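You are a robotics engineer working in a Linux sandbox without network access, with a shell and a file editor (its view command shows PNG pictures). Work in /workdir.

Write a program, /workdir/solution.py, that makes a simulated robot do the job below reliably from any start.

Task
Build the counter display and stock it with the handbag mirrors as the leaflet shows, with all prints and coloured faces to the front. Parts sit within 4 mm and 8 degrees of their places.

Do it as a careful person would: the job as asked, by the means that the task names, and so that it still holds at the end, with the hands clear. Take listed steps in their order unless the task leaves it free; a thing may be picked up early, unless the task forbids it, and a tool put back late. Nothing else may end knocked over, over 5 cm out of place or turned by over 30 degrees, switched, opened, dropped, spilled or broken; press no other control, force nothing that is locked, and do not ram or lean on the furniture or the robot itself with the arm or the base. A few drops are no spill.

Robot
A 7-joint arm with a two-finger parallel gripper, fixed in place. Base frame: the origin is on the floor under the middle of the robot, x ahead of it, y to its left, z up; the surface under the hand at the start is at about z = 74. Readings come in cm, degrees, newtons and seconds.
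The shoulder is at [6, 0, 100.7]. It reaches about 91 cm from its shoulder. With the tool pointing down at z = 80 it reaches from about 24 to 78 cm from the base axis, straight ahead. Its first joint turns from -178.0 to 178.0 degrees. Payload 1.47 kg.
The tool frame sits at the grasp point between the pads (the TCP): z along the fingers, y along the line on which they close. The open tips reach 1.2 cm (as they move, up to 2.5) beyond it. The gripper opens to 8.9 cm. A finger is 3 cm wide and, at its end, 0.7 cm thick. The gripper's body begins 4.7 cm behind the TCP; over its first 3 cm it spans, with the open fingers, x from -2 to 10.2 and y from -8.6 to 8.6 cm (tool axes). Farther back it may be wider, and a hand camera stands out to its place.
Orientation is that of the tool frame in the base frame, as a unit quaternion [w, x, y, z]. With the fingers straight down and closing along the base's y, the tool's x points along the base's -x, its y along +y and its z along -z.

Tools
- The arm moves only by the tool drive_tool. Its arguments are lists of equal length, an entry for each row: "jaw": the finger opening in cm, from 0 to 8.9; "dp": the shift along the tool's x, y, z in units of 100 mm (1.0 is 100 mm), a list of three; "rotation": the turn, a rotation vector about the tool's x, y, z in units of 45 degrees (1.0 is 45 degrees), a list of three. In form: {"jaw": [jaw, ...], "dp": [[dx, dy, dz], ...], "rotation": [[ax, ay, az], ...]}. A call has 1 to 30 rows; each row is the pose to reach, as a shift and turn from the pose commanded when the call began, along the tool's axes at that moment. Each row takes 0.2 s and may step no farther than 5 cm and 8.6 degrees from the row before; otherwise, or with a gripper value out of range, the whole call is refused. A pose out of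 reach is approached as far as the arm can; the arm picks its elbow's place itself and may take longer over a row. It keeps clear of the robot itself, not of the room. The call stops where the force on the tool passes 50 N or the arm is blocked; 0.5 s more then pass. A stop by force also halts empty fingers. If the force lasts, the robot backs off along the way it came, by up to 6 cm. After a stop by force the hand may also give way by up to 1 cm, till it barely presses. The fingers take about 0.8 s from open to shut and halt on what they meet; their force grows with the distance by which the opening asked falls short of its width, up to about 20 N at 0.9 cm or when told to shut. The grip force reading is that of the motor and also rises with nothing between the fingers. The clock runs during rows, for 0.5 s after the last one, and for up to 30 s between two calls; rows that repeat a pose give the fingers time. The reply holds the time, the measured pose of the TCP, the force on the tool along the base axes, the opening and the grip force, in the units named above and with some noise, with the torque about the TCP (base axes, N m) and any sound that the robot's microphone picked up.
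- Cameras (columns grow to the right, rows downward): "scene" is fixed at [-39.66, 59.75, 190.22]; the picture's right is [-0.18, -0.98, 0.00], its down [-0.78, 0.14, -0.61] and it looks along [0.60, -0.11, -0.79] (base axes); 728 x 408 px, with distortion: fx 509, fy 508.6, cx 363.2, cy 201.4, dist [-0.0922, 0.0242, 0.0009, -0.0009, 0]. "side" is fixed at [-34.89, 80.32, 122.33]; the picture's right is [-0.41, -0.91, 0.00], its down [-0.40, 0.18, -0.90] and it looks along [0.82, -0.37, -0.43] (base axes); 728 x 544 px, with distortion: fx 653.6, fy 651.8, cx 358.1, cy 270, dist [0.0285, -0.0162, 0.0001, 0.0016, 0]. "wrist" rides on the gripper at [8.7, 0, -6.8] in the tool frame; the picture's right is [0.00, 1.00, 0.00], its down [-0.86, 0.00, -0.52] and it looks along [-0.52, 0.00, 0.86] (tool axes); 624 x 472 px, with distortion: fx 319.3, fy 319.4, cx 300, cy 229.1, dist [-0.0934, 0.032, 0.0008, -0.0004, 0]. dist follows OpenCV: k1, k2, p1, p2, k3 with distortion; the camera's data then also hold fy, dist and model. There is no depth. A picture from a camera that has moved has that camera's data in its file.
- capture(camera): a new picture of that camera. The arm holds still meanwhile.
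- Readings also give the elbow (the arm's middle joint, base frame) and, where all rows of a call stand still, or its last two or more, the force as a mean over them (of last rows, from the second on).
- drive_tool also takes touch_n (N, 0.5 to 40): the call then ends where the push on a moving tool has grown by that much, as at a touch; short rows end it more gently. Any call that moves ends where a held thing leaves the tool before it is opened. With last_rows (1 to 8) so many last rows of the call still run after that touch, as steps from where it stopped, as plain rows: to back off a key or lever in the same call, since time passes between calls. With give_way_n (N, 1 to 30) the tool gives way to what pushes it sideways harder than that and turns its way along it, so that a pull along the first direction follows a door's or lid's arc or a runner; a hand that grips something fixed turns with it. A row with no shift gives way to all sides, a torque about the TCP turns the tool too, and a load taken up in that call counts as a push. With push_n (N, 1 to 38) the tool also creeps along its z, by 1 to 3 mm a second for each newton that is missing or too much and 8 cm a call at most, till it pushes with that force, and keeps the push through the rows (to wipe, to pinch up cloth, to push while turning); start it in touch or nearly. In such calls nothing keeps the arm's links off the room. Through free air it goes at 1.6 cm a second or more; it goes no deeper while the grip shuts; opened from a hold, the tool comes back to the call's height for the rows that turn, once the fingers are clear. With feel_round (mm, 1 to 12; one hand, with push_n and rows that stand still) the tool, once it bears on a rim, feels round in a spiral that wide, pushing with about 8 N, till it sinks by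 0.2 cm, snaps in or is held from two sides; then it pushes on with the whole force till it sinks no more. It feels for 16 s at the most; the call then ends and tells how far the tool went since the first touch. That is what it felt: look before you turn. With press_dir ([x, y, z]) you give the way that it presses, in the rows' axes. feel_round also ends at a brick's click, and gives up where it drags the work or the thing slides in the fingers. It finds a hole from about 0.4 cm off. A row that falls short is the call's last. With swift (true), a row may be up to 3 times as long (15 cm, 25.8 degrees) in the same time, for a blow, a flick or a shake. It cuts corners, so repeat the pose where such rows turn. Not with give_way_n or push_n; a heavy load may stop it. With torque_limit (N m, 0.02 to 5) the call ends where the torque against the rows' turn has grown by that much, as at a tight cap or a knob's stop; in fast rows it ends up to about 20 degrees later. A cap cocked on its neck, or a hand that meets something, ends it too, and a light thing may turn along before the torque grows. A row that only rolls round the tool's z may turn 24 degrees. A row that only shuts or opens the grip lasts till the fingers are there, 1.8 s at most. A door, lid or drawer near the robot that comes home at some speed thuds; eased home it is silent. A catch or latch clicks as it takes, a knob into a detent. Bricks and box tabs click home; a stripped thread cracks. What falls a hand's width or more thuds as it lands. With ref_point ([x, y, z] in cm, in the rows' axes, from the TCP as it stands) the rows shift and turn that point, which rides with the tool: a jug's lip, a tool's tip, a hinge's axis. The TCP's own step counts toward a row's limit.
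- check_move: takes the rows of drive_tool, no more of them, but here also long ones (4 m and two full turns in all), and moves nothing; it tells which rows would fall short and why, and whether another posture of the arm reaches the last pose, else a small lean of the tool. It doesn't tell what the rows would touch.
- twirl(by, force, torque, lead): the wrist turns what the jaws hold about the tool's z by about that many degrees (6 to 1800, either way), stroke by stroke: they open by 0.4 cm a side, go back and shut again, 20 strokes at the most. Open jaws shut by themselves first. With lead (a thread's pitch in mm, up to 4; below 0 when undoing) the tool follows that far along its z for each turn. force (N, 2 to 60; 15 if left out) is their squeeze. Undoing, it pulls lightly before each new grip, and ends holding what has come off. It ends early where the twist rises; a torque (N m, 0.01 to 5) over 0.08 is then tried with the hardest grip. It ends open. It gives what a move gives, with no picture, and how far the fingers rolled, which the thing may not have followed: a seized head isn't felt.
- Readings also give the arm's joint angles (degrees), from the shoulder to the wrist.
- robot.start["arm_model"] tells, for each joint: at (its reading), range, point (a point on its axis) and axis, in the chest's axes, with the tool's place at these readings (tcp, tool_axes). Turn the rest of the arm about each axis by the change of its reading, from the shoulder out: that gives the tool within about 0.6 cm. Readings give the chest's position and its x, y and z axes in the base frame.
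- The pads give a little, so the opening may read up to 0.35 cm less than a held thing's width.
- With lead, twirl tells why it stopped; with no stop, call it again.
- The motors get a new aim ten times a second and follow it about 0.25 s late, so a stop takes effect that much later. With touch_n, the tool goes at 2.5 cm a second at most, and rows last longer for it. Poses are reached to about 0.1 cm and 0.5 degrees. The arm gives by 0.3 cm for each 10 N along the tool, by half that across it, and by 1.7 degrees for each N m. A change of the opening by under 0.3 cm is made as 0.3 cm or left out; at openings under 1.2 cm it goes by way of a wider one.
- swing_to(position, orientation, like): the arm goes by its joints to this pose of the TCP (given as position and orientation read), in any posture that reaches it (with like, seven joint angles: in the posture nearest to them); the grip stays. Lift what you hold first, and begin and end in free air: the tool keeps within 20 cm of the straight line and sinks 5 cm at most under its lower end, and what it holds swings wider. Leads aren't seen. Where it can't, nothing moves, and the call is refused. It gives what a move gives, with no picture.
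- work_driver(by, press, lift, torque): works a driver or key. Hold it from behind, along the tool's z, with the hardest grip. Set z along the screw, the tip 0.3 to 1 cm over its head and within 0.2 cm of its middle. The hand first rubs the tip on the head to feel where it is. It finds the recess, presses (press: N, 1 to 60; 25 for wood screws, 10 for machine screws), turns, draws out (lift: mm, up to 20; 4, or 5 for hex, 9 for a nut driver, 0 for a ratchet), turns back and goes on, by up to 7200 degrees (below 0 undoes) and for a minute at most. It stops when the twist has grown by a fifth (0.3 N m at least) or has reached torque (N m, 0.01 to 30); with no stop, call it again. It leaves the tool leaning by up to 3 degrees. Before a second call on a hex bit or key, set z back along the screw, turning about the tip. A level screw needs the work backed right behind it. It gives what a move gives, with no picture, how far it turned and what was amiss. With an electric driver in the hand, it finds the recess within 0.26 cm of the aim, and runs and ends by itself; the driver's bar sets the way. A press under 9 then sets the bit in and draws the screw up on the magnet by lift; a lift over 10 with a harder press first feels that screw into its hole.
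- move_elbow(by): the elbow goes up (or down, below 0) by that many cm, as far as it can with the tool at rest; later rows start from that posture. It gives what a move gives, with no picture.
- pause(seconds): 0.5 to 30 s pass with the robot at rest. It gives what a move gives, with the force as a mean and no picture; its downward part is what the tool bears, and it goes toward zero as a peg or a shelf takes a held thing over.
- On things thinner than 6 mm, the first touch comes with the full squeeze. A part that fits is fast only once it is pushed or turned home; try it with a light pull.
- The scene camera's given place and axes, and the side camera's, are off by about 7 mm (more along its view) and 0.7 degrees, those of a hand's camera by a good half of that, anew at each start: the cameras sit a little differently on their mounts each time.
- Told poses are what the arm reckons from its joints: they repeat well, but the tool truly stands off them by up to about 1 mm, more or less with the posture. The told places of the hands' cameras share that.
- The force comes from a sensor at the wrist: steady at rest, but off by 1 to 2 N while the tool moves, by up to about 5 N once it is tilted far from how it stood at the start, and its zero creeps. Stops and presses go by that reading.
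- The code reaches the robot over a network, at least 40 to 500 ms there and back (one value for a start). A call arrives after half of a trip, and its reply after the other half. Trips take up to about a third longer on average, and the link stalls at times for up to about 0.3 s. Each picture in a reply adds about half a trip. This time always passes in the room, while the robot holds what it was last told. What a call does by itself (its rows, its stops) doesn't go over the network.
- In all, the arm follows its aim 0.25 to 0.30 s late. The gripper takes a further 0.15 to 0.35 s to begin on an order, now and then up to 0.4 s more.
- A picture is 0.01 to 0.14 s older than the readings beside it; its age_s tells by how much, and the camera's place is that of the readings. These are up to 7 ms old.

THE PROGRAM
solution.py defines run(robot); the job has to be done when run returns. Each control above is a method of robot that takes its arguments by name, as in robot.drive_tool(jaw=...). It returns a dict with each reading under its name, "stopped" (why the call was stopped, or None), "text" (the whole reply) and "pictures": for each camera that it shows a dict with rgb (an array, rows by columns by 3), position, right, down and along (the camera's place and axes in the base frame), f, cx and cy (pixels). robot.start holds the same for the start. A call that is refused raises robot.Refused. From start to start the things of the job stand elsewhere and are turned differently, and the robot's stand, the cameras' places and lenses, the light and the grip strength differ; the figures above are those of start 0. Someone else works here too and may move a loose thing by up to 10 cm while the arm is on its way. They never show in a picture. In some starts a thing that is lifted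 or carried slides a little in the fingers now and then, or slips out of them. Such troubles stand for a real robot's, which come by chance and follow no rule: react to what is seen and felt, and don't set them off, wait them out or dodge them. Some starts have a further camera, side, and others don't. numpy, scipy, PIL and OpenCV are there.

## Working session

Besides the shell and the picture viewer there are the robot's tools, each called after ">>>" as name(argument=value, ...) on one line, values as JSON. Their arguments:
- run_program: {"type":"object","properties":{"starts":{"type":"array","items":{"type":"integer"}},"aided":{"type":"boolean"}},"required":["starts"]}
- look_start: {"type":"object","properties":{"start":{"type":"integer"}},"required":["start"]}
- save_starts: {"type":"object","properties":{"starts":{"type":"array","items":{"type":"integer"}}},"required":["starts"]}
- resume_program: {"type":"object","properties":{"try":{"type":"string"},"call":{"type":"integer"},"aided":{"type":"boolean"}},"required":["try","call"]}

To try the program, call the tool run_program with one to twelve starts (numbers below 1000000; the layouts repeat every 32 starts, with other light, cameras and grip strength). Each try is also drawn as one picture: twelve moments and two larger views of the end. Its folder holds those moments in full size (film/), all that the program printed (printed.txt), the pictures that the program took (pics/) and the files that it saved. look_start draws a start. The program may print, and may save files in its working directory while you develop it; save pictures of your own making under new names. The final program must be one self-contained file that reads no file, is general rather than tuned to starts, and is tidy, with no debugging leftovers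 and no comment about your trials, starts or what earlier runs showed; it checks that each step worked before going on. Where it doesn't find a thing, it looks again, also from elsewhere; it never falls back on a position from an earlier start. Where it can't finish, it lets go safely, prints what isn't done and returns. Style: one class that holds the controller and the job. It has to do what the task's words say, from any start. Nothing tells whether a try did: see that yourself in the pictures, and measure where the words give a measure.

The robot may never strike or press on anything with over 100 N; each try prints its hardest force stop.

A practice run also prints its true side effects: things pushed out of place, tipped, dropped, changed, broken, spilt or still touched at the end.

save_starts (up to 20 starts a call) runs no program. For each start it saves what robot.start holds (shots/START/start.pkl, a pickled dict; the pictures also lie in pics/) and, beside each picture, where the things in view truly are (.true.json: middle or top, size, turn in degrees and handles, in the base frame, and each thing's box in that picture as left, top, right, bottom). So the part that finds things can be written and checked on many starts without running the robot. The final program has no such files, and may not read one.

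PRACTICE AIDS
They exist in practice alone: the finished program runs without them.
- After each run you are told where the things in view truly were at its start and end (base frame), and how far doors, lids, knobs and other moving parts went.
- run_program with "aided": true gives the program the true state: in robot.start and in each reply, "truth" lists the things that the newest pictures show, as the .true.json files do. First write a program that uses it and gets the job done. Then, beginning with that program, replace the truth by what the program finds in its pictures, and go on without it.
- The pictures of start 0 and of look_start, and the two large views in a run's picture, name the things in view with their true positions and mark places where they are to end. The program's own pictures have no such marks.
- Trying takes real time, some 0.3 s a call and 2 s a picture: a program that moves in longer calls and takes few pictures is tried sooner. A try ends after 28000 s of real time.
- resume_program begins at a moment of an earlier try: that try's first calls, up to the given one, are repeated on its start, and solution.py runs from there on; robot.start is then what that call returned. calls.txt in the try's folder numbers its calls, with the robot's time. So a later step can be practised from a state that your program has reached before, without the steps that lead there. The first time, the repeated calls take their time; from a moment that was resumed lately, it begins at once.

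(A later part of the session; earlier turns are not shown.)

```bash
cd /workdir && sed -n 520,1060p dev/core.py
```

```text
                 for swivel, wrist in seeds]
        return min((q for q in found if q is not None), key=self.strain, default=None)

    # ------------------------------------------------------------ moving

    def take_reply(self, reply):
        w, x, y, z = reply["orientation"]
        self.hand.rel = twist(np.r_[reply["position"], Rotation.from_quat([x, y, z, w]).as_rotvec()])
        self.joints = np.array(reply["joint angles"]) * DEG
        self.gap = reply["finger_gap"]
        self.force = np.array(reply.get("mean force", reply["ft_force"]))
        self.stopped = reply["stopped"]
        return reply

    @property
    def tool(self):
        return self.hand.rel

    def follow(self, poses, **options):
        """Drive through the poses; False if the arm was stopped on the way."""
        for first in range(0, len(poses), 30):
            path = [self.aim, *poses[first:first + 30]]
            rows = np.array([untwist(inv(self.aim) @ p) for p in path[1:]])
            self.take_reply(self.robot.drive_tool(
                jaw=[self.jaw] * len(rows), dp=(rows[:, :3] / 10).tolist(),
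                rotation=(rows[:, 3:] / (45 * DEG)).tolist(), **options))
            self.aim = path[-1]
            if self.stopped:
                way = [p for a, b in zip(path, path[1:]) for p in between(a, b, np.linspace(0, 1, 20))]
                self.aim = min(way, key=lambda p: np.linalg.norm((p - self.tool)[:3]))
            if np.any(np.array(apart(self.aim, self.tool)) > (0.6, 2.5)):
                self.aim = self.tool
            self.check_grip()
            if self.stopped:
                return False
        return True

    def check_grip(self):
        if self.held and ("left the tool" in (self.stopped or "") or self.gap < 0.6 * self.grip.width):
            self.aim = self.tool
            self.lose(self.held, "slipped out of the fingers")

    def glide(self, goal, pace=3.0, **options):
        """Move straight to the goal, by at most pace cm a row, and come to rest there."""
        distance, angle = apart(self.aim, goal)
        n = int(max(distance / pace, angle / 6.0)) + 1
        shares = np.arange(1, n + 1) / n
        if n > 1 and pace > 1:
            shares = np.cumsum(np.r_[0.5, np.ones(n - 1), 0.5]) / n
        return self.follow(between(self.aim, goal, [*shares, 1]), **options)

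    def set_jaw(self, opening):
        self.jaw = float(opening)
        self.follow([self.aim])

    def clearance(self, poses, obstacles, gap=None, load=None):
        """Smallest gap between the obstacles and the hand, with its load, at these poses."""
        body = hand_boxes(self.gap if gap is None else gap)
        if load is None:
            load = [t.rel @ t.model.solid for t in self.riders(self.hand)]
        body = np.concatenate([body, *load])
        return gap_between((np.array(poses)[:, None] @ body).reshape(-1, 4, 4), obstacles)

    def link_clearance(self, postures, obstacles):
        boxes = []
        for joints in postures:
            points = self.forward(joints)[1]
            boxes += [beam(points[3], points[4], 6.5), beam(points[4], points[6], 5.0)]
        return gap_between(np.array(boxes), obstacles)

    def raised(self, pose, joints, height):
        """The pose lifted to a height, and drawn in as far as the arm's reach needs."""
        if pose[2, 3] >= height:
            return pose, joints
        inward = unit((self.shoulder - pose[:3, 3]) * [1, 1, 0])
        for draw in range(0, 28, 3):
            lifted = frame(*inward * draw + [0, 0, height - pose[2, 3]]) @ pose
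            found = self.inverse(lifted, joints)
            if found is not None and found[3] > min(joints[3] - 0.05, 0.5):
                return lifted, found
        return None, None

    def rise(self):
        """Lift the hand off whatever it is close to."""
        if self.clearance([self.tool], self.obstacles()) < 4:
            pose = self.raised(self.aim, self.joints, self.aim[2, 3] + 6)[0]
            if pose is not None:
                self.glide(pose, 1.0)

    def route(self, goal, end):
        """Lift-off pose and joints, and those over the goal, of the lowest clear swing; or None."""
        obstacles, best = self.obstacles(), (0.0, None)
        ends = [min(1.5, self.clearance([p], obstacles) - 0.3) for p in (self.tool, goal)]
        for height in np.arange(min(self.tool[2, 3], goal[2, 3]), self.table + 56, 4.0):
            (start, first), (over, last) = self.raised(self.tool, self.joints, height), self.raised(goal, end, height)
            if start is None or over is None:
                continue
            if any(self.clearance(between(low, high, np.linspace(0, 1, 14)), obstacles) < need
                   for low, high, need in zip((self.tool, goal), (start, over), ends)):
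                continue
            postures = np.linspace(first, last, 3 + int(np.abs((last - first) * [1, 1, 1, 1, 0.5, 0.5, 0.3]).max() / 0.03))
            room = min(self.clearance([self.forward(q)[0] for q in postures], obstacles),
                       self.link_clearance(postures[::3], obstacles) + 1)
            if room > 4.0:
                return start, first, over, last
            if room > best[0] + 0.5:
                best = room, (start, first, over, last)
        return best[1]

    def swing(self, goal, end):
        """Go by the joints, in legs short enough to stay close to the planned arc."""
        legs = int(np.abs(end - self.joints)[:4].max() / (65 * DEG)) + 1
        for joints in np.linspace(self.joints, end, legs + 1)[1:]:
            pose = goal if np.allclose(joints, end) else self.forward(joints)[0]
            x, y, z, w = Rotation.from_matrix(pose[:3, :3]).as_quat().tolist()
            try:
                self.take_reply(self.robot.swing_to(position=pose[:3, 3].tolist(), orientation=[w, x, y, z],
                                                    like=(joints / DEG).tolist()))
                self.aim = self.tool if self.stopped else pose
                self.check_grip()
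            except self.robot.Refused:
                n = int(np.abs(joints - self.joints).sum() / (4 * DEG)) + 2
                self.follow([self.forward(q)[0] for q in np.linspace(self.joints, joints, n)[1:]])
            if self.stopped:
                return False
        return True

    def travel(self, goal):
        """Bring the hand to the goal, clear of everything that is known."""
        end = self.posture(goal)
        if end is None:
            raise Trouble("a pose is out of reach")
        obstacles = self.obstacles()
        need = min(2.0, self.clearance([self.tool, goal], obstacles) - 0.3)
        if np.abs(end - self.joints).max() < 35 * DEG and \
                self.clearance(between(self.tool, goal, np.linspace(0, 1, 20)), obstacles) > need:
            done = self.glide(goal)
        else:
            route = self.route(goal, end)
            if route is None:
                raise Trouble("there is no clear way")
            start, _, over, last = route
            done = (apart(self.tool, start)[0] < 0.3 or self.glide(start)) and self.swing(over, last) and self.glide(goal)
        if not done or apart(self.tool, goal)[0] > 1.0:
            raise Trouble(f"the arm did not arrive ({self.stopped})")

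    # ------------------------------------------------------------ pictures and model fitting

    def view_from(self, picture, on_hand):
        told = np.eye(4)
        u, _, vt = np.linalg.svd(np.array([picture["right"], picture["down"], picture["along"]]).T)
        told[:3] = np.c_[u @ vt, picture["position"]]
        rgb = np.asarray(picture["rgb"])
        linear = cv2.GaussianBlur((rgb.astype(np.float32) / 255) ** 2.2, (0, 0), 0.65)
        return SimpleNamespace(
            rgb=rgb, linear=linear, told=told, on_hand=on_hand, tool=told @ inv(MOUNT) if on_hand else self.tool,
            gap=self.gap, focal=np.array([picture["f"], picture.get("fy", picture["f"])]),
            centre=np.array([picture["cx"], picture["cy"]]), dist=picture.get("dist", np.zeros(5)), maps=None)

    def snap(self, camera="wrist"):
        view = self.view_from(self.robot.capture(camera=camera)["pictures"][camera], camera == "wrist")
        self.hand.rel = view.tool
        return view

    def camera(self, view):
        return view.told @ self.mount_error if view.on_hand else view.told

    def project(self, view, points, border=3):
        """Pixels of the points, and which of them are in the picture."""
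        local = apply(inv(self.camera(view)), points)
        x, y = (local[..., k] / np.maximum(local[..., 2], 0.1) for k in (0, 1))
        k1, k2, p1, p2 = view.dist[:4]
        r = np.minimum(x * x + y * y, 4)
        gain = 1 + k1 * r + k2 * r * r
        pixels = np.stack([x * gain + 2 * p1 * x * y + p2 * (r + 2 * x * x),
                           y * gain + p1 * (r + 2 * y * y) + 2 * p2 * x * y], -1) * view.focal + view.centre
        size = np.array(view.rgb.shape[1::-1])
        return pixels, (local[..., 2] > 1) & ((pixels > border) & (pixels < size - 1 - border)).all(-1)

    def blockers(self, view, but=()):
        """Boxes that hide things in this view."""
        boxes = [view.tool @ grown(hand_boxes(view.gap)[:-2], 0.12)]
        for thing in self.known():
            if not any(thing is b for b in but):
                pose = view.tool @ thing.rel if thing.on is self.hand else self.pose(thing)
                boxes.append(pose @ grown(thing.model.boxes, 0.08))
        return np.concatenate(boxes)

    def outline(self, view, edges, boxes):
        """The edge samples that the view shows: points, pixels, normals and pixel gradients."""
        camera = self.camera(view)
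        points = edges[:, :3] + edges[:, 6:] * unit(np.cross(edges[:, 3:6], edges[:, :3] - camera[:3, 3]))
        pixels, shown = self.project(view, points, 5)
        along = self.project(view, points + 0.01 * edges[:, 3:6])[0] - pixels
        scale = 0.01 * view.focal[0] / np.linalg.norm(points - camera[:3, 3], axis=1)
        shown &= np.linalg.norm(along, axis=1) > 0.2 * scale
        shown[shown] = ~hidden(points[shown], camera[:3, 3], boxes)
        points, pixels, normals = points[shown], pixels[shown], unit(along[shown]) @ [[0, 1], [-1, 0]]
        trust = np.ones(len(points))
        if len(points):
            i, j = cKDTree(pixels).query_pairs(7, output_type="ndarray").T
            across = np.abs(((pixels[i] - pixels[j]) * normals[i]).sum(1))
            crowded = (np.abs((normals[i] * normals[j]).sum(1)) > 0.97) & (across > 0.5) & (across < 2.8)
            trust[np.r_[i[crowded], j[crowded]]] = 0.2
        slope = np.stack([self.project(view, points + 0.01 * axis)[0] - pixels for axis in np.eye(3)], 2) / 0.01
        return SimpleNamespace(points=points, pixels=pixels, normals=normals, slope=slope, trust=trust)

    @staticmethod
    def pixel_motion(seen, axes):
        """Pixel shift of each sample per unit of shift and turn along the given frame's axes."""
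        spin = np.cross(axes[:3, :3].T[None], (seen.points - axes[:3, 3])[:, None]).transpose(0, 2, 1)
        return np.concatenate([seen.slope @ axes[:3, :3], seen.slope @ spin], 2)

    @staticmethod
    def nearest_edges(view, seen, reach):
        """Offset (px) along each normal to the likeliest edge in the picture, and its strength, 0 to 1."""
        steps = np.arange(-np.ceil(reach) - 1, np.ceil(reach) + 1.1, 0.5)
        across = seen.pixels[:, None] + seen.normals[:, None] * steps[:, None]
        along = seen.normals[:, None] @ [[0, 1], [-1, 0]]
        profile = sum(cv2.remap(view.linear, (across + k * along).astype(np.float32), None, cv2.INTER_LINEAR,
                                borderMode=cv2.BORDER_REPLICATE) for k in (-2, -1, 0, 1, 2)) / 5
        rise = profile[:, 2:] - profile[:, :-2]
        contrast = 116 * np.linalg.norm(rise / (profile[:, 2:-2].max(1, keepdims=True) * 0.1 + profile[:, 1:-1] + 0.004) ** 0.545, axis=2)
        rise, steps = np.linalg.norm(rise, axis=2), steps[1:-1]
        peak = (rise[:, 1:-1] >= rise[:, :-2]) & (rise[:, 1:-1] > rise[:, 2:])
        merit = peak * contrast[:, 1:-1] / (contrast[:, 1:-1] + 20) * np.exp(-(steps[1:-1] / reach) ** 2)
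        rows, best = np.arange(len(merit)), merit.argmax(1) + 1
        before, top, after = (rise[rows, best + k] for k in (-1, 0, 1))
        offset = steps[best] + np.clip(0.25 * (before - after) / np.minimum(before - 2 * top + after, -1e-9), -0.5, 0.5)
        strength = contrast[rows, best] * (merit.max(1) > 0)
        return offset, strength ** 2 / (strength ** 2 + 25)

    @staticmethod
    def edge_layers(view, faint):
        """Edge strength, 0 to 1, for each of eight directions of the normal; and where it is at its crest."""
        image = cv2.GaussianBlur(view.rgb.astype(np.float32), (0, 0), 0.9)
        gx, gy = (cv2.Sobel(image, cv2.CV_32F, *d, scale=1 / 8) for d in ((1, 0), (0, 1)))
        xx, xy, yy = (gx * gx).sum(2), (gx * gy).sum(2), (gy * gy).sum(2)
        angle, power = np.arctan2(2 * xy, xx - yy), xx + yy
        layers = [power / (power + faint) * np.clip(np.cos(angle - k * np.pi / 4), 0, 1) ** 3 for k in range(8)]
        return np.array(layers, np.float32), power > 0.55 * cv2.dilate(power, np.ones((3, 3)))

    def edge_maps(self, view):
        """Edge evidence for each direction, at three degrees of blur."""
        if view.maps is None:
            layers = self.edge_layers(view, 60)[0]
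            view.maps = np.array([[cv2.GaussianBlur(layer, (0, 0), blur) - 0.7 * cv2.blur(layer, (31, 31)) for layer in layers]
                                  for blur in (4.0, 2.0, 0.8)], np.float16)
        return view.maps

    def best_shift(self, sights, spread):
        """Search the spread for the small motion that lays the samples on the most edges."""
        tracks = []
        for view, seen, motion in sights:
            pick = self.random.permutation(len(motion))[:160]
            layer = np.round(np.arctan2(*seen.normals[pick].T[::-1]) / (np.pi / 8)).astype(int) % 8
            tracks.append((self.edge_maps(view), layer, seen.pixels[pick], motion[pick], seen.trust[pick] ** 0.3))
        total = sum(track[4].sum() for track in tracks)
        shifts = np.r_[np.zeros((1, 6)), self.random.uniform(-2.2, 2.2, (4000, 6)) * spread]
        for level, keep, scatter in ((0, 60, 0.35), (1, 30, 0.18), (1, 15, 0.08), (2, 8, 0.04), (2, 1, 0)):
            score = -0.004 * ((shifts / spread) ** 2).sum(1)
            for maps, layer, pixels, motion, trust in tracks:
                spots = np.clip(pixels[:, :, None] + motion @ shifts.T + 0.5, 0, np.array(maps.shape[:1:-1])[:, None] - 1).astype(int)
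                score += trust @ maps[level, layer[:, None], spots[:, 1], spots[:, 0]].astype(np.float32) / total
            shifts = shifts[np.argsort(-score)[:keep]]
            best = shifts[0]
            shifts = np.r_[shifts, np.repeat(shifts, 1500 // keep, 0) + self.random.normal(0, scatter, (1500 // keep * keep, 6)) * spread]
        return best
< truncated lines 269-305 >
....005, 0.005, 0.015]))
                if calibrate:
                    motion = np.concatenate([motion, -self.pixel_motion(seen, self.camera(view))], 2)
                seen.pixels += lead
                offset, strength = self.nearest_edges(view, seen, reach)
                offset += (lead * seen.normals).sum(1)
                rows.append((seen.normals[:, :, None] * motion).sum(1))
                offsets.append(offset), weights.append(strength), trust.append(seen.trust)
            rows, offsets, weights, trust = (np.concatenate(v) for v in (rows, offsets, weights, trust))
            drift = np.r_[untwist(inv(axes) @ pose @ inv(prior) @ axes), untwist(self.mount_error)][:len(doubt)]
            step = np.zeros(len(doubt))
            for _ in range(4):
                miss = offsets - rows @ step
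                weight = weights * trust / (1 + (miss / (0.3 * reach)) ** 2) ** 1.5 / (0.6 ** 2 * max(1, len(rows) / 150))
                normal = rows.T @ (rows * weight[:, None]) + np.diag(doubt ** -2)
                step = np.linalg.solve(normal, rows.T @ (weight * offsets) - drift / doubt ** 2)
            pose = axes @ twist(step[:6]) @ inv(axes) @ pose
            if calibrate:
                self.mount_error = self.mount_error @ twist(step[6:])
        share = (trust * weights * np.exp(-(miss / 1.1) ** 4)).sum() / max(trust.sum(), 1)
        return SimpleNamespace(pose=pose, share=share, count=len(rows), doubt=np.linalg.inv(normal)[:6, :6])

    def vantage(self, target, azimuth, pitch, distance):
        """Tool pose from which the hand camera looks at the target, pitch degrees down."""
        tool = downward(azimuth, 58.84 - pitch)
        camera = tool @ MOUNT
        return frame(*(np.asarray(target) - camera[:3, 2] * distance - camera[:3, 3])) @ tool

    # ------------------------------------------------------------ finding things

    def overview(self, azimuths, radius=47.0):
        """Pictures from high above the counter, in these directions from the shoulder."""
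        views = []
        for azimuth in azimuths:
            spot = apply(frame(*self.shoulder[:2], self.table, azimuth), [radius + 9, 0, 0])
            self.travel(self.vantage(spot, azimuth + 180, 100, 52))
            views.append(self.snap())
        return views

    def look_at(self, target, azimuth, pitch, distance):
        """A picture of the target from as near to the wished side as the arm can safely come; or None."""
        obstacles = self.obstacles()
        for swing, steeper, farther in sorted(product((0, 20, -20, 45, -45), (0, 12, 25), (0, 6, 13)),
                                              key=lambda c: abs(c[0]) + 1.5 * c[1] + 3 * c[2]):
            tool = self.vantage(target, azimuth + swing, min(pitch + steeper, 100), distance + farther)
            if np.linalg.norm((tool[:3, 3] - self.shoulder)[:2]) < 68 and self.clearance([tool], obstacles) > 3.5:
                joints = self.posture(tool)
                if joints is not None and self.strain(joints) < 3 and self.link_clearance([joints], obstacles) > 3:
                    self.travel(tool)
                    return self.snap()
        return None

    def look_round(self, target, distance, swing=0):
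        """Pictures of the target from above and from three sides."""
        azimuth = heading(target - self.shoulder)
        views = [self.look_at(target, azimuth + swing + side, pitch, distance)
                 for side, pitch in ((-100, 62), (180, 85), (100, 62), (20, 60))]
        views = [view for view in views if view is not None]
        return views if len(views) > 1 else views + self.overview((azimuth - 15, azimuth + 15))

    def colours_at(self, view, points, but=()):
        """Colours, taken against the counter, of those of the points that the view shows."""
        pixels, shown = self.project(view, points)
        shown &= ~hidden(points, self.camera(view)[:3, 3], self.blockers(view, but))
        columns, rows = np.round(pixels[shown]).astype(int).T
        return log_colour(view.linear[rows, columns]) - self.counter

    def read_counter(self, views, centre, reach):
        """Take the commonest near-grey colour on the counter round the centre as the reference for all colours."""
        points = np.c_[centre + self.random.uniform(-reach, reach, (4000, 2)), np.full(4000, self.table)]
        colours = np.vstack([self.colours_at(view, points) for view in views]) + self.counter
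        near = (np.abs(colours[:, 1:]) < 0.4).all(1)
        for _ in range(5):
            self.counter = np.median(colours[near], 0)
            near = (np.abs(colours - self.counter) < (0.35, 0.08, 0.08)).all(1)

    def cues(self, thing, rest):
        """For each colour of the thing, as it lies in the given way: points that have it and points that do not."""
        if thing.kind in ("leaflet", "plan"):
            return [("white", *thing.model.probes)]
        cues = []
        for colour, parts in LOOKS[thing.kind].items():
            boxes = rest @ thing.model.boxes[parts]
            low, high = corners(boxes).min((0, 1)), corners(boxes).max((0, 1))
            points = self.random.uniform(low - (2.5, 2.5, 0), high + (2.5, 2.5, 0), (20000, 3))
            layers = 1 if high[2] - low[2] < 3 or colour == "white" else 4
            points[:, 2] = high[2] - 0.15 - self.random.integers(layers, size=len(points)) * (high[2] - low[2]) / 5
            riders = [rest @ inv(self.pose(thing)) @ self.pose(t) @ t.model.boxes for t in self.family(thing)[1:]]
            if riders:
                points = points[~hidden(points, np.array([0, 0, 500.0]), np.concatenate(riders))]
            beside = within(points, grown(boxes, 2.0)) & ~within(points, grown(boxes, 0.7))
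            cues.append((colour, points[within(points, boxes)][:90], points[beside][:90]))
        return cues

    def colour_map(self, views, colour, grid, heights):
        """For each height over the counter, how much of the colour the views show above the grid's points."""
        sums = {z: np.zeros((2, *grid.shape[:2]), np.float32) for z in heights}
        coarse, index = grid[::4, ::4], np.dstack(np.indices(grid.shape[:2], np.float32)[::-1] / 4)
        for view in views:
            match = likeness(log_colour(view.linear) - self.counter, colour)
            image = np.dstack([match, np.ones(match.shape)]).astype(np.float32)
            for outline in self.project(view, corners(view.tool @ grown(hand_boxes(view.gap)[:10], 0.2)))[0]:
                cv2.fillConvexPoly(image, cv2.convexHull(outline.astype(np.int32)), (0, 0))
            for z, total in sums.items():
                pixels = self.project(view, np.dstack([coarse, np.full(coarse.shape[:2], self.table + z)]))[0]
                pixels = cv2.remap(pixels.astype(np.float32), index, None, cv2.INTER_LINEAR, borderMode=cv2.BORDER_REPLICATE)
                total += np.moveaxis(cv2.remap(image, pixels, None, cv2.INTER_LINEAR), 2, 0)
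        return {z: match / (seen + 0.1) for z, (match, seen) in sums.items()}

    def propose(self, thing, views, rest, centre, radius, taken):
        """Poses near the centre, outside the taken boxes, at which the pictures have the thing's colours in its shape."""
        cues = self.cues(thing, rest)
        points = np.vstack([group for cue in cues for group in cue[1:]])
        margin, size = int(2 * np.linalg.norm(points[:, :2], axis=1).max()) + 2, int(4 * radius)
        span = (np.arange(size + 2 * margin) - margin) / 2 - radius
        grid = np.stack(np.meshgrid(span + centre[0], span + centre[1], indexing="ij"), -1)
        probes = []
        for colour, inside, beside in cues:
            maps = self.colour_map(views, colour, grid, {*inside[:, 2], *beside[:, 2]})
            probes += [(maps[p[2]], sign / len(group) / len(cues)) for sign, group in ((1, inside), (-1, beside)) for p in group]
        best, best_yaw = np.zeros((2, size, size), np.float32)
        for yaw in range(0, 360, 5):
            score = np.zeros((size, size), np.float32)
            cells = np.round(2 * apply(turn("z", yaw), points)[:, :2]).astype(int) + margin
            for (i, j), (layer, weight) in zip(cells, probes):
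                score += weight * layer[i:i + size, j:j + size]
            best_yaw[score > best] = yaw
            best = np.maximum(best, score)
        spots, found = grid[margin:-margin, margin:-margin], []
        best[np.abs(np.linalg.norm(spots - self.shoulder[:2], axis=2) - 60) > 42] = 0
        extent = np.maximum(np.abs(cues[0][1][:, :2]).max(0) * 0.6, 2.0)
        while len(found) < 8 and best.max() > max(0.1, 0.6 * found[0][0] if found else 0):
            peak = np.unravel_index(best.argmax(), best.shape)
            place = frame(*spots[peak], self.table, best_yaw[peak])
            if gap_between(place @ rest @ thing.model.boxes, taken) > 0:
                found.append((best[peak], place @ rest))
            best[(np.abs((spots - spots[peak]) @ place[:2, :2]) < extent).all(2)] = 0
        return found

    def locate(self, thing, views):
        """Look for a thing that stands on the counter, away from all that is known; whether it was found."""
        group, options = self.family(thing), []
        others = grown(self.obstacles(group + self.of_kind("sign rack") * (thing.kind == "header"))[:-1], -0.5)
        spread = (1.5 if thing.kind == "step" else 0.6, 0.6, 0.3 if thing.kind == "header" else 0.1, 0.3, 0.3, 2)
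        for score, pose in self.propose(thing, views, np.eye(4), *WORKPLACE, others):
            for spin in (0, 180) if thing.kind in ("base", "parts rack", "sign rack") else (0,):
                thing.rel = pose @ turn("z", spin)
                fit = self.fit(group, views, spread)
                options.append((fit.share * min(1, fit.count / 60), score, fit.pose))
        share, score, thing.rel = max(options, key=lambda o: o[0] + 0.5 * o[1], default=(0, 0, NOWHERE))
        if share < 0.4:
            thing.rel = NOWHERE
        return share >= 0.4

    def calibrate(self, overview):
        """Measure the base, the counter's height and the hand camera's place from pictures all round the base."""
        middle = apply(self.pose(self.base), [0, 0, DECK])
        views = [self.look_at(middle, heading(middle - self.shoulder) + swing, pitch, 26)
                 for swing, pitch in ((-110, 60), (-170, 55), (100, 80), (30, 55))]
        views = [view for view in views if view is not None] + overview
        self.base.rel = self.fit([self.base], views, (0.4, 0.4, 0.3, 0.1, 0.1, 1), calibrate=True).pose
        fit = max((self.fit([self.base], views, (0.05, 0.05, 0.05, 0.1, 0.1, 0.2), start=self.base.rel @ turn("z", spin))
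                   for spin in (0, 180)), key=lambda f: f.share)
        self.base.rel = fit.pose
        fit = self.fit([self.base], views, (0.1, 0.1, 0.2, 0.1, 0.1, 0.3), calibrate=True)
        if fit.share < 0.6:
            raise Trouble("the base cannot be measured")
        self.base.rel, self.table = fit.pose, fit.pose[2, 3]

    def face_at(self, part, pose, views, names):
        """Which of the named tints the views show where the part's front would be in this pose; None if they miss it."""
        facing = [v for v in views if unit(self.camera(v)[:3, 3] - pose[:3, 3]) @ pose[:3, 1] < -0.2]
        colours = np.vstack([self.colours_at(v, apply(pose, FRONTS[part.kind]), [part]) for v in facing] + [np.zeros((0, 3))])
        if len(colours) < 12:
            return None
        tint, count = colours[:, 1:].mean(0), None if part.lost else 1
        return min(names, key=lambda name: np.linalg.norm((tint - TINTS[name][:count]) * (2, 1), axis=1).min())

    def read_front(self, part, views):
        """Turn the part's model the way it faces and give a mirror its colour; whether the views show that."""
        names = (*MIRRORS, "mirror") if part.kind in MIRRORS else (part.kind, "blank")
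        for spin in (0, 180):
            face = self.face_at(part, self.pose(part) @ turn("z", spin), views, names)
            if face == "blank":
                part.rel = part.rel @ turn("z", spin + 180)
                return True
            if face in MODELS:
                part.kind, part.model, part.rel = face, MODELS[face], part.rel @ turn("z", spin)
                return True
        return False

    def read_fronts(self, parts):
        """Look at the parts from either side till it is clear which way each of them faces."""
        target = np.mean([apply(self.pose(part), [0, 0, 2.5]) for part in parts], 0)
        normal = self.pose(parts[0])[:3, 1]
        azimuth = heading(normal * np.sign(normal @ (target - self.shoulder)))
        views = []
        for spin, pitch in ((0, 55), (180, 55), (30, 45), (150, 65)):
            view = self.look_at(target, azimuth + spin, pitch, 26)
            if view is not None:
                self.refresh(self.root(parts[0]), view)
                views.append(view)
                parts = [part for part in parts if not self.read_front(part, views)]
            if not parts:
                return
        raise Trouble(f"the front of a {parts[0].kind} is not to be seen")

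    def take_stock(self, views, optional):
        """Find everything that the job needs in the views, and the cards that stand in the way."""
        self.things, self.mount_error = [], np.eye(4)
        self.read_counter(views, np.array([55, 5]), 25)
        for kind in ("base", "leaflet", "plan", "parts rack", "mirror rack", "sign rack", "step", "step", "step", "header"):
            thing = self.add(kind, NOWHERE)
            for part, rel in CONTENTS.get(kind, ()):
                self.add(part, rel, thing)
            if not self.locate(thing, views) and kind not in optional:
                raise Trouble(f"the {kind} is not to be seen")
            if kind == "base":
                self.base = thing
                thing.rel = self.fit([thing], views, (0.5, 0.5, 0.05, 0.1, 0.1, 1), calibrate=True).pose
                self.read_counter(views, thing.rel[:2, 3] + 4 * unit(thing.rel[:2, 3]), 20)
        self.things = [t for t in self.things if t.rel is not NOWHERE]
        self.calibrate(views)
        standing = [t for t in self.things if t.on is None]
        for thing in standing[1:]:
            thing.rel = self.fit(self.family(thing), views, (0.3, 0.3, 0.1, 0.2, 0.2, 0.7)).pose
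        self.area = np.array([t.rel[:2, 3] for t in standing])
        header, rack = self.of_kind("header")[0], self.of_kind("sign rack")[0]
        if apart(self.pose(header), self.pose(rack) @ HEADER_SLOT)[0] < 1.2:
            header.on, header.rel = rack, HEADER_SLOT
        for parts in (self.of_kind("ticket"), [header], self.of_kind(*MIRRORS)):
            self.read_fronts(parts)

    def survey(self):
        """Take stock of the counter, from other places each time that something is missed; whether that worked."""
        self.glide(frame(z=10) @ self.aim)
        for azimuths, radius, optional in ((range(-55, 96, 30), 47, ()), (range(-70, 111, 30), 40, ()),
```

```bash
cd /workdir && sed -n 1060,1600p dev/core.py
```

```text
        for azimuths, radius, optional in ((range(-55, 96, 30), 47, ()), (range(-70, 111, 30), 40, ()),
                                           (range(-62, 104, 27), 52, ("leaflet", "plan"))):
            try:
                self.take_stock(self.overview(azimuths, radius), optional)
                return True
            except Trouble as trouble:
                print(f"Survey: {trouble}.")
        return False

    # ------------------------------------------------------------ keeping track

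    def lose(self, thing, why):
        """Note that a thing has to be looked for; till then it counts as standing at or under its last place."""
        thing.rel = thing.last = self.pose(thing)
        if thing.on is self.hand:
            thing.rel = frame(z=min(0, self.table + 2 - apply(thing.last, thing.model.hull)[:, 2].min())) @ thing.last
        thing.on, thing.lost, thing.searches = None, True, 0
        raise Trouble(f"the {thing.kind} {why}")

    def refresh(self, thing, view):
        """Update the place of a thing that rests on the counter, with all that it carries."""
        fit = self.fit(self.family(thing), [view], (0.25, 0.25, 0.06, 0.15, 0.15, 1.0), frame(*self.middle(thing)))
        if fit.count >= 40:
            if fit.share < thing.least_share:
                self.lose(thing, "is not where it was")
            thing.rel = fit.pose

    def refine(self, part, view):
        """Update the place of a part within the play of its seat; False if the view shows that it is not there."""
        fit = self.fit(self.family(part), [view], (0.08, 0.08, 0.03, 0.4, 0.4, 0.6))
        if fit.share > 0.45:
            self.put(part, fit.pose, part.on)
        return fit.count < 40 or fit.share >= part.least_share

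    def track(self, thing, view):
        """Check that a thing is in its place, and update that."""
        self.refresh(self.root(thing), view)
        if thing.on is not None and not self.refine(thing, view):
            self.lose(thing, "is not in its place")

    def check_hold(self, part, view):
        """Measure how the part lies in the fingers: as it was gripped, slid down, or swung round."""
        pinch, lean = self.grip.pinch, heading(-self.tool[2, [2, 0]]) / 2
        down, twisting = pinch @ turn("y", lean), 4 if part.kind in MIRRORS else 0.5
        best = self.fit([part], [view], (0.02, 0.08, 0.015, 0.4, 0.2, 0.5), pinch, self.hold)
        sliding = (0.03 + 0.5 * abs(np.sin(lean * DEG)), 0.08, 0.45, 0.3 + 0.3 * twisting, 1.0, twisting)
        for spread, axes, drop in ((sliding, down, 0.6), ((0.3, 0.1, 0.3, 0.7, 9, 1.0), pinch, 0)):
            fit = self.fit([part], [view], spread, axes, axes @ frame(z=drop) @ inv(axes) @ self.hold)
            if fit.share > best.share + 0.15:
                best = fit
            if best.share > 0.55 and spread is sliding:
                break
        part.rel = best.pose
        return best.count < 40 or best.share > 0.35

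    # ------------------------------------------------------------ looking for what is lost

    def new_edges(self, view):
        """Edge maps without the edges that the hand and the known things account for."""
        known = np.zeros(view.rgb.shape[:2], np.uint8)
        patches = list(self.project(view, corners(view.tool @ grown(hand_boxes(view.gap)[:10], 0.1)))[0])
        for thing in self.known():
            pose = view.tool @ thing.rel if thing.on is self.hand else self.pose(thing)
            boxes = np.concatenate([pose @ grown(thing.model.boxes, -0.015), self.blockers(view, [thing])])
            seen = self.outline(view, moved(pose, thing.model.edges), boxes)
            along = seen.normals @ [[0, 5], [-5, 0]]
            cv2.polylines(known, np.stack([seen.pixels - along, seen.pixels + along], 1).round().astype(np.int32), False, 1, 4)
            if thing.kind not in RESTS:
                face = np.mgrid[-1:1:30j, -1:0, -1:1:30j].reshape(3, -1).T
                pixels, shown = self.project(view, apply(pose @ thing.model.boxes[0], face), -60)
                patches += [pixels[shown]] * int(shown.any())
        for patch in patches:
            cv2.fillConvexPoly(known, cv2.convexHull(patch.astype(np.int32)), 1)
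        layers, crest = self.edge_layers(view, 25)
        maps = np.empty((3, *layers.shape), np.float16)
        for (level, blur), (k, layer) in product(enumerate((3, 2, 1)), enumerate(layers * (crest & (known == 0)))):
            wide = cv2.dilate(layer, cv2.getStructuringElement(cv2.MORPH_ELLIPSE, (2 * blur - 1,) * 2))
            maps[level, k] = cv2.GaussianBlur(wide, (0, 0), 0.8 * blur) - 0.7 * cv2.blur(wide, (41, 41))
        return maps

    def evidence(self, views, maps, edges, turns, places, balance):
        """How well the edges lie on the maps in each pose; balance discounts finds that all run one way."""
        scores = np.zeros(len(turns))
        for first in range(0, len(turns), 3000):
            some = slice(first, first + 3000)
            points, tangents = (edges[:, k:k + 3] @ turns[some].transpose(0, 2, 1) for k in (0, 3))
            points += places[some, None]
            for view, layers in zip(views, maps):
                camera = self.camera(view)
                normals = unit(np.cross(tangents, points - camera[:3, 3]))
                pixels, shown = self.project(view, points + edges[:, 6:] * normals)
                layer = np.round(np.arctan2(normals @ camera[:3, 1], normals @ camera[:3, 0]) / (np.pi / 8)).astype(int) % 8
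                spots = (pixels * shown[..., None] + 0.5).astype(int)
                found = (layers[layer, spots[..., 1], spots[..., 0]] * shown).astype(np.float32)
                scores[some] += found.mean(1) - balance * np.abs((found * np.exp(0.25j * np.pi * np.arange(8))[layer]).mean(1))
        return scores

    def tumbled(self, part, views, centre, radius):
        """Poses near the centre in which the part, lying or leaning anyhow, accounts for edges that nothing else does."""
        random, n = self.random, int(min(50000 + 8000 * radius, 300000))
        hull, edges = part.model.hull - part.model.middle, moved(frame(*-part.model.middle), part.model.edges)
        size = np.linalg.norm(hull, axis=1).max()
        turns = Rotation.from_rotvec(random.normal(size=(n, 3)) * random.choice([0, 0.15, 0.5], (n, 1)))
        turns = turns * Rotation.create_group("O")[random.integers(24, size=n)]
        turns = (Rotation.from_rotvec(random.uniform(0, 2 * np.pi, (n, 1)) * [0, 0, 1]) * turns).as_matrix()
        places = np.c_[centre[:2] + random.normal(0, radius / 2, (n, 2)), np.full(n, self.table)]
        feet = places + random.normal(0, size / 3, (n, 3))
        others = np.concatenate([self.pose(t) @ t.model.boxes for t in self.known() if t.on is not self.hand])
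        for other, top in zip(others, corners(others)[..., 2].max(1)):
            feet[:, 2] = other[2, 3]
            borne = within(feet, other[None]) & (random.random(n) < (0.85 if top < self.table + 3 else 0.3))
            places[borne, 2] = np.maximum(places[borne, 2], top)
        places[:, 2] -= (turns[:, 2] @ hull.T).min(1)
        maps = [self.new_edges(view) for view in views]
        levers = np.maximum(2, np.sqrt(size ** 2 - hull.max(0) ** 2))
        for level, samples, keep, scatter in ((0, 30, 3000, 0.5), (0, 50, 1500, 0.4), (0, 50, 800, 0.35), (0, 60, 300, 0.25),
                                              (1, 80, 150, 0.15), (1, 100, 100, 0.1), (1, 100, 60, 0.06), (2, 150, 8, 0)):
            some = edges[random.permutation(len(edges))[:samples]]
            scores = self.evidence(views, [m[level] for m in maps], some, turns, places, 0.0 if part.kind == "post" else 0.7)
            order = np.argsort(-scores)
            order = order[~within(places[order], others) & (places[order, 2] > self.table)]
            cells = np.c_[places / 1.2, turns[:, :, 1:].reshape(-1, 6) / 0.5].round()[order]
            order = order[np.sort(np.unique(cells, axis=0, return_index=True)[1])][:keep]
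            turns, places = turns[order], places[order]
            if scatter:
                parents = np.repeat(np.arange(len(order)), 12000 // keep)
                noise = random.normal(0, scatter, (len(parents), 6))
                turns = np.r_[turns, turns[parents] @ Rotation.from_rotvec(noise[:, 3:] / levers).as_matrix()]
                places = np.r_[places, places[parents] + noise[:, :3]]
        return [np.r_[np.c_[r, p - r @ part.model.middle], [[0, 0, 0, 1]]] for r, p in zip(turns, places)]

    def fit_guess(self, thing, views, pose, spread):
        """Fit a thing from a guess at its pose; the fit's weight grows with the edges found."""
        fit = self.fit(self.family(thing), views, spread, frame(*apply(pose, thing.model.middle)), pose)
        fit.weight = (fit.share - 0.3) * np.sqrt(fit.count)
        return fit

    def search(self, thing, views, centre, radius):
        """The best fit of a lost thing to the views: where it was, anywhere by its colours, or close by in any attitude."""
        guesses = [(pose, (0.2, 0.2, 0.15, 1, 1, 1)) for pose in (thing.rel, *thing.hints)]
        if thing.kind in LOOKS:
            taken = grown(self.obstacles([t for t in self.things if self.root(t).lost])[:-1], -0.5)
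            for rest in RESTS[thing.kind]:
                proposals = self.propose(thing, views, rest, centre[:2], radius + 2, taken)[:3]
                guesses += [(pose, (0.8, 0.8, 0.1, 0.3, 0.3, 2)) for _, pose in proposals]
        if thing.kind in GRIPS:
            guesses += [(pose, (0.1, 0.1, 0.1, 1, 1, 1)) for pose in self.tumbled(thing, views, centre, radius)]
        return max((self.fit_guess(thing, views, *guess) for guess in guesses), key=lambda fit: fit.weight)

    def right_way_round(self, thing, views):
        """Of the thing's pose and its half turns, the fit that agrees best with edges, faces and how it stood before."""
        middle = frame(*thing.model.middle)
        flips = [middle @ turn(axis, 180) @ inv(middle) for axis in ("zxy" if thing.kind in GRIPS else "z")]
        fits = [self.fit_guess(thing, views, thing.rel @ flip, (0.2, 0.2, 0.2, 1.5, 1.5, 1.5)) for flip in [np.eye(4)] + flips]
        habit = 0.1 if thing.kind in ("ticket", "header", "mirror rack") else 0.01
        back = "mirror" if thing.kind in MIRRORS else "blank"

        def merit(fit):
            score = fit.weight / max(1, *(f.weight for f in fits))
            score += habit * (np.trace(fit.pose[:3, :3].T @ thing.last[:3, :3]) + fit.pose[2, 2])
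            for pose, due in ((fit.pose, thing.kind), (fit.pose @ flips[0], back)) if thing.kind in FRONTS else ():
                face = self.face_at(thing, pose, views, (thing.kind, back))
                score += 0 if face is None else 0.3 if face == due else -0.3
            return score

        return max(fits, key=merit)

    def find(self, thing):
        """Look for a lost thing near its last place, then from other sides and farther off; whether it was found."""
        centre, ghost = np.r_[apply(thing.last, thing.model.middle)[:2], self.table + 1], thing.rel
        swing, thing.searches = 25 * thing.searches, thing.searches + 1
        if not self.held:
            self.set_jaw(8.9)
        self.take_reply(self.robot.pause(seconds=2))
        for radius, distance in ((12, 32), (22, 42), (WORKPLACE[1], None)):
            if distance is None:
                views = self.overview(range(swing - 70, 100, 30))
            else:
                views = self.look_round(centre, distance, swing + 4 * (radius - 12))
            fit = self.search(thing, views, centre, radius)
            if fit.share > 0.35:
                thing.rel = fit.pose
                views = self.look_round(self.middle(thing), 20 + np.ptp(thing.model.hull, axis=0).max() / 2, swing - 30)
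                thing.rel = self.search(thing, views, self.middle(thing), 2).pose
                fit = self.right_way_round(thing, views)
                if fit.count > 60 and fit.share > (0.4 if thing.kind == "mirror rack" else 0.53 - 0.03 * thing.searches):
                    self.take_as_found(thing, fit.pose)
                    return True
                thing.rel = ghost
        if thing.kind in GRIPS:
            thing.rel = NOWHERE
        print(f"The {thing.kind} is not to be found.")
        return False

    def take_as_found(self, thing, pose):
        if apart(pose, thing.last)[0] < 0.3:
            thing.least_share *= 0.75
        if thing.kind == "post":
            pose = pose @ turn("z", heading(pose[2, :2]) + 90)
        thing.rel, thing.lost, thing.loose = pose, False, thing.kind in GRIPS

    # ------------------------------------------------------------ planning a move

    def seat_pose(self, seat):
        """Where the part is to stand, from the present places of the things that carry it."""
        poses = [self.pose(host.part) @ rel for host, rel in seat.hosts]
        if len(poses) == 1:
            return poses[0]
        left, right = (p[:3, 3] for p in poses)
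        return frame(*(left + right) / 2, heading(right - left))

    def station(self, seat, spin, cost=0.0):
        """A place to set a part down; spin is the part's pose in the seat, give is how far the tips may seem to sink in."""
        return SimpleNamespace(name=seat.name, seat=seat, spin=spin, pose=self.seat_pose(seat) @ spin, wider=0.0, cost=cost,
                               give=0.0 if seat.depth else 0.2)

    def stances(self, part):
        """Stations at which a part can be gripped; a header on the counter may be tipped by the fingers."""
        tips = (0, -26, -18, -10, 10, 18, 26) if part.kind == "header" and part.on is None and part.rel[2, 2] > 0.9 else (0,)
        spins = [frame(y=-0.6 * np.sign(tip)) @ turn("x", tip) @ frame(y=0.6 * np.sign(tip)) for tip in tips]
        give = part.loose * (0.2 + max(0, self.table - apply(self.pose(part), part.model.hull)[:, 2].min()))
        return [SimpleNamespace(name=id(part), seat=None, spin=spin, pose=self.pose(part) @ spin, wider=0.17 * abs(tip),
                                cost=bool(tip) + 0.05 * abs(tip), give=give) for tip, spin in zip(tips, spins)]

    def stopovers(self, part):
        """Stations at which a part can be left for a new grip: free slots of its rack, and free spots on the counter."""
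        def seat(name, host, rel, depth):
            return SimpleNamespace(name=name, hosts=[(SimpleNamespace(part=host), rel)], depth=depth)

        stations, obstacles = [], self.obstacles([part])[:-1]
        for rack in self.of_kind(*CONTENTS):
            for k, (kind, rel) in enumerate(CONTENTS[rack.kind]):
                if GRIPS[kind] is GRIPS[part.kind] and not rack.lost and \
                        gap_between(rack.rel @ rel @ part.model.solid, self.obstacles([part, rack])[:-1]) > 0.2:
                    slot = seat(f"slot {k}", rack, rel, rack.model.hull[:, 2].max() - apply(rel, part.model.hull)[:, 2].min())
                    stations += [self.station(slot, turn("z", a), 1.0) for a in SYMMETRY.get(part.kind, (0, 180))]
< truncated lines 237-248 >
...    stations.append(station)
        return stations

    def station_cost(self, part, station, grip, obstacles):
        """How hard it is to hold the part there with this grip, to come and go along the fingers, and to lift it."""
        tool, depth = station.pose @ grip.tool, DEPTH[part.kind]
        back, lifted = tool @ frame(z=-STANDOFF), frame(z=depth + 1.5) @ tool
        obstacles = frame(z=-station.give) @ obstacles
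        room = min(self.clearance(between(tool, back, [0, 0.3, 0.6, 1]), obstacles, grip.opening + station.wider, []),
                   self.clearance([tool, lifted, frame(z=depth + 4) @ tool], obstacles, grip.width, []))
        joints = self.posture(tool) if room > 0.02 else None
        if joints is None or any(self.inverse(pose, joints) is None for pose in (back, lifted)):
            return np.inf
        if self.link_clearance([joints], obstacles) < 0.5:
            return np.inf
        cost = 0.5 * self.strain(joints) + 0.25 / (room + 0.05) + 2 * max(0, 0.5 - room)
        if part.kind == "post" and station.seat is not None:
            cost += hidden(apply(station.pose, [[0, 0, depth + 0.3]]), (tool @ MOUNT)[:3, 3], obstacles)[0]
        return cost

    @staticmethod
    def cheapest_way(costs, handling, starts, goals, moves):
        """Total cost and (station, grip) pairs, two a move, from one of the first stations to one of the last."""
        count = len(costs)
        spent, ways, best = np.where(np.arange(count) < starts, 0, np.inf), [[]] * count, (np.inf, [])
        for _ in range(moves):
            taking = spent[:, None] + costs
            leaving = taking.min(0) + handling + costs
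            sources, spent = taking.argmin(0), leaving.min(1)
            ways = [ways[sources[g]] + [(sources[g], g), (s, g)] for s, g in enumerate(leaving.argmin(1))]
            goal = count - goals + spent[-goals:].argmin()
            best = min(best, (spent[goal], ways[goal]))
            spent = spent + 5
            spent[:starts] = spent[-goals:] = np.inf
        return best

    def plan_move(self, part, goals, stopovers=()):
        """The first move of the cheapest way to bring the part to one of the goals; or None.

        Each station's cost is guessed at first, and worked out only when it lies on the way that looks best.
        """
        grips, starts, obstacles = GRIPS[part.kind], self.stances(part), self.obstacles([part])
        stations = [*starts, *stopovers, *goals]
        poses = np.array([station.pose for station in stations])
        hands = [corners(grip.tool @ hand_boxes(grip.width)).reshape(-1, 3) for grip in grips]
        lowest = np.array([(poses[:, 2, :3] @ hand.T).min(1) for hand in hands]).T + [[s.pose[2, 3] + s.give] for s in stations]
        upward = poses[:, 2, :3] @ np.array([grip.tool[:3, 2] for grip in grips]).T
        rough = 5 * (1 + upward) + [[s.cost + self.setbacks[s.name, id(g)] for g in grips] for s in stations]
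        rough[(upward > 0.1) | (lowest < self.table)] = np.inf
        costs, settled = rough + np.where(lowest < self.table + 0.4, 1.0, 0.15), np.zeros(rough.shape, bool)
        if part is self.held:
            costs[0], settled[0] = [0 if grip is self.grip else np.inf for grip in grips], True
        handling = np.array([grip.cost for grip in grips])
        for _ in range(4000):
            total, way = self.cheapest_way(costs, handling, len(starts), len(goals), 4 if stopovers else 1)
            if total == np.inf:
                break
            unsettled = [pair for pair in way if not settled[pair]]
            if not unsettled:
                (start, g), (end, _) = way[:2]
                return SimpleNamespace(part=part, grip=grips[g], start=stations[start], end=stations[end], cost=total)
            for s, g in unsettled:
                costs[s, g], settled[s, g] = rough[s, g] + self.station_cost(part, stations[s], grips[g], obstacles), True
                if costs[s, g] == np.inf:
                    break
        return None

    def plan_for(self, seat):
        """The next move towards filling the seat: with the part in the hand, else with a loose one, else with any."""
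        goals = [self.station(seat, turn("z", a)) for a in SYMMETRY.get(seat.kind, [0])]
        spare = [self.held] if self.held else self.spare(seat.kind)
        first = [part for part in spare if part.loose and self.setbacks[id(part), seat.name] < 4]
        for parts in (first, [part for part in spare if not any(part is f for f in first)]):
            moves = [move for part in parts if (move := self.plan_move(part, goals))]
            if not any(move.cost < 10 for move in moves):
                moves += [move for part in parts if (move := self.plan_move(part, goals, self.stopovers(part)))]
            if moves:
                return min(moves, key=lambda move: move.cost)
        raise Trouble(f"there is no way to bring a {seat.kind}")

    def spare(self, kind):
        return [t for t in self.known() if t.kind == kind and not t.placed]

    # ------------------------------------------------------------ taking and placing

    def pick(self, move):
        """Take the part as planned and lift it out."""
        part, grip, opening = move.part, move.grip, move.grip.opening + move.start.wider

        def aim():
            self.track(part, self.snap())
            return self.pose(part) @ move.start.spin @ grip.tool

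        self.set_jaw(opening)
        self.travel(move.start.pose @ grip.tool @ frame(z=-STANDOFF))
        goal = aim()
        self.glide(goal @ frame(z=-STANDOFF + 2))
        if not self.glide(goal, 0.5, touch_n=6) and apart(self.tool, goal)[0] > 0.3:
            self.glide(goal @ frame(z=-STANDOFF))
            aim()
            raise Trouble(f"the fingers met something beside the {part.kind}")
        self.glide(aim(), 1.0)
        self.set_jaw(0)
        if abs(self.gap - grip.width) > min(0.5, 0.6 * grip.width):
            self.let_go(opening)
            self.lose(part, "was missed by the fingers")
        offset = untwist(inv(self.tool @ grip.pinch) @ self.pose(part) @ move.start.spin @ grip.tool @ grip.pinch)
        part.hints, taken = [self.pose(part), move.end.pose], self.aim
        part.on, part.rel = self.hand, grip.pinch @ twist(offset * [1, 0, 1, 0, 1, 0]) @ inv(grip.tool @ grip.pinch)
        self.grip, self.hold = grip, part.rel
        lifted = self.glide(frame(z=DEPTH[part.kind] + 1.5) @ self.aim, 0.6)
        view = self.snap()
        if part.loose:
            self.hold = self.fit([part], [view], (0.08, 0.08, 0.08, 0.5, 2, 0.7), grip.pinch).pose
        if not (lifted and self.check_hold(part, view)):
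            self.glide(taken, 0.3, touch_n=5)
            self.put(part, self.pose(part), None)
            self.let_go(opening)
            self.lose(part, "did not come up as it should")

    def let_go(self, opening):
        self.set_jaw(opening)
        self.glide(self.aim @ frame(z=-STANDOFF), 1.5)

    def insert(self, part, seat, spin):
        """Carry the part over its seat and lower it till it stands."""
        depth, hosts = seat.depth, [host.part for host, _ in seat.hosts if host.part is not None]

        def above(height):
            return self.seat_pose(seat) @ frame(z=height) @ spin @ inv(part.rel)

        def look():
            view = self.snap()
            for host in hosts[:1]:
                self.refresh(self.root(host), view)
            for host in hosts:
                if host.on is not None:
                    self.refine(host, view)
            self.check_hold(part, view)

        self.travel(above(depth + 5))
        look()
        self.glide(above(depth + 3.5))
        self.glide(above(depth + 0.7), 0.5, touch_n=8)
        for offset in SEARCH:
            look()
            if apart(self.tool, above(depth + 0.7))[1] > 0.45:
                self.glide(above(depth + 0.7), 0.5, touch_n=8)
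            across = self.tool[:3, 1]
            miss = (self.seat_pose(seat) @ spin - self.pose(part))[:3, 3]
            miss += offset[0] * np.cross([0, 0, 1], across) + offset[1] * across
            home = frame(*miss + (self.tool - self.aim)[:3, 3]) @ self.aim
            touched = not (self.glide(frame(z=depth + 0.4) @ home, 0.5, touch_n=8)
                           and self.glide(frame(z=-0.8) @ home, 0.1, touch_n=5))
            short = (self.pose(part) - self.seat_pose(seat) @ spin)[2, 3]
            if not hosts or touched and short < min(1.2, max(0.45 * depth, depth - 0.55)):
                return
            self.glide(above(depth + 0.7), 0.5)
        raise Trouble(f"the {part.kind} does not go in")

    def carrier(self, seat):
        return seat.hosts[0][0].part if len(seat.hosts) == 1 else self.base

    def set_down(self, move):
        """Set the held part down at the end of the move, and see that it stays there."""
        part, seat, spin = move.part, move.end.seat, move.end.spin
        part.hints = [part.hints[0], move.end.pose]
        self.insert(part, seat, spin)
        self.put(part, self.seat_pose(seat) @ spin, self.carrier(seat))
        part.loose = part.on is None
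        self.let_go(move.grip.opening)
        self.track(part, self.snap())

    def claim(self, seat):
        """Count a part that stands in the seat as placed; whether there is one."""
        for part in self.spare(seat.kind):
            offset = inv(self.seat_pose(seat)) @ self.pose(part)
            distance, angle = min((apart(turn("z", a), offset) for a in SYMMETRY.get(seat.kind, [0])), key=lambda d: d[1])
            if part is not self.held and distance < 0.35 and angle < 16 and offset[2, 2] > np.cos(6 * DEG):
                spin = turn("z", -heading(offset[:3, 0]) if seat.kind == "post" else 180 * (offset[0, 0] < 0))
                self.put(part, self.pose(part) @ spin, self.carrier(seat))
                seat.part, part.placed, part.loose = part, True, False
                return True
        return False

    def fill(self, seat):
        """Bring a part to the seat, starting afresh after each mishap from how things stand then."""
        mishaps = 0
        for _ in range(30):
            blamed = None
            try:
                if mishaps:
                    self.rise()
                for thing in [t for t in self.things if t.lost]:
                    needed = thing.kind not in GRIPS or thing.kind == seat.kind and not self.spare(seat.kind)
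                    if thing.searches < (3 if needed else 1):
                        self.find(thing)
                if self.base.lost or self.claim(seat) or mishaps > 12:
                    break
                move = self.plan_for(seat)
                if not self.held:
                    blamed = move.start
                    self.pick(move)
                blamed = move.end
                self.set_down(move)
            except (Trouble, self.robot.Refused) as trouble:
                print(f"{seat.name.capitalize()}: {trouble}.")
                mishaps += 1
                if blamed and not self.base.lost:
                    self.setbacks[blamed.name, id(move.grip)] += 12 if self.held else 2
                    self.setbacks[id(move.part), seat.name] += 1
        self.stow()

    def stow(self):
        """Put away a part that is still in the hand."""
        for _ in range(4):
            move = self.held and self.plan_move(self.held, self.stopovers(self.held))
            if not move:
                return
            try:
                self.rise()
                self.set_down(move)
            except (Trouble, self.robot.Refused):
                self.setbacks[move.end.name, id(move.grip)] += 12

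    # ------------------------------------------------------------ the whole job

    def list_seats(self):
        """The leaflet's steps in their order: each part's name and kind, and where it stands on what."""
        def add(name, kind, *hosts):
            self.seats.append(SimpleNamespace(name=name, kind=kind, hosts=hosts, depth=DEPTH[kind], part=None))
            return self.seats[-1]

        base, hands = SimpleNamespace(part=self.base), (("left", -1), ("right", 1))
        sides = [add(f"{name} side", "side", (base, frame(11.2 * s, 0, DECK + 0.1))) for name, s in hands]
        steps = {level: add(f"{level} step", "step", *[(side, frame(0, y, z)) for side in sides])
                 for level, (y, z) in zip(("bottom", "middle", "top"), LEDGES)}
        posts = [add(f"{name} post", "post", (base, frame(8.5 * s, 8, DECK - DEPTH["post"]))) for name, s in hands]
        add("price ticket", "ticket", (base, frame(0, -8.2, DECK - DEPTH["ticket"])))
        add("header sign", "header", *[(post, frame(z=16.3)) for post in posts])
        for level, colours in ROWS.items():
            for colour, x in zip(colours, (-6.7, 0, 6.7)):
                add(f"{colour} mirror of the {level} row", colour, (steps[level], frame(x, 0, 0.6)))

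    def inspect(self):
        """Look the display over from all sides, and clear each seat whose part is not seen in it."""
        views = self.look_round(apply(self.pose(self.base), [0, 0, 9]), 32)
        fit = self.fit(self.family(self.base), views, (0.2, 0.2, 0.1, 0.15, 0.15, 0.5))
        if fit.share < 0.35:
            self.lose(self.base, "is not where it was")
        self.base.rel = fit.pose
        for seat in self.seats:
            part = seat.part
            if part is not None and (part.kind in FRONTS):
                fit = self.fit([part], views, (0.1, 0.1, 0.1, 1, 1, 1))
                if fit.count > 60 and fit.share < 0.3:
                    seat.part, part.placed = None, False
                    self.lose(part, "is not in its place")

    def build(self):
        """Fill the seats in their order, and go over them again as long as the inspection finds fault."""
        for _ in range(3):
            for seat in self.seats:
                if seat.part is None and all(host.part for host, _ in seat.hosts) and not self.held:
                    self.fill(seat)
            try:
                if self.base.lost and not self.find(self.base):
                    return
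                self.inspect()
                return
            except (Trouble, self.robot.Refused) as trouble:
                print(f"Inspection: {trouble}.")

    def withdraw(self):
        """Take the hand up and away from the work."""
        try:
            self.rise()
            self.travel(frame(self.shoulder[0] + 32, 0, self.table + 42) @ downward(180))
        except (Trouble, self.robot.Refused) as trouble:
            print(f"Withdrawing: {trouble}.")

    def run(self):
        if self.survey():
            self.list_seats()
            self.build()
        self.withdraw()
        undone = [seat.name for seat in self.seats if seat.part is None] if self.seats else ["the whole display"]
        print(f"Not done: {', '.join(undone)}." if undone else "The display is built and stocked.")


def run(robot):
    DisplayBuilder(robot).run()
```

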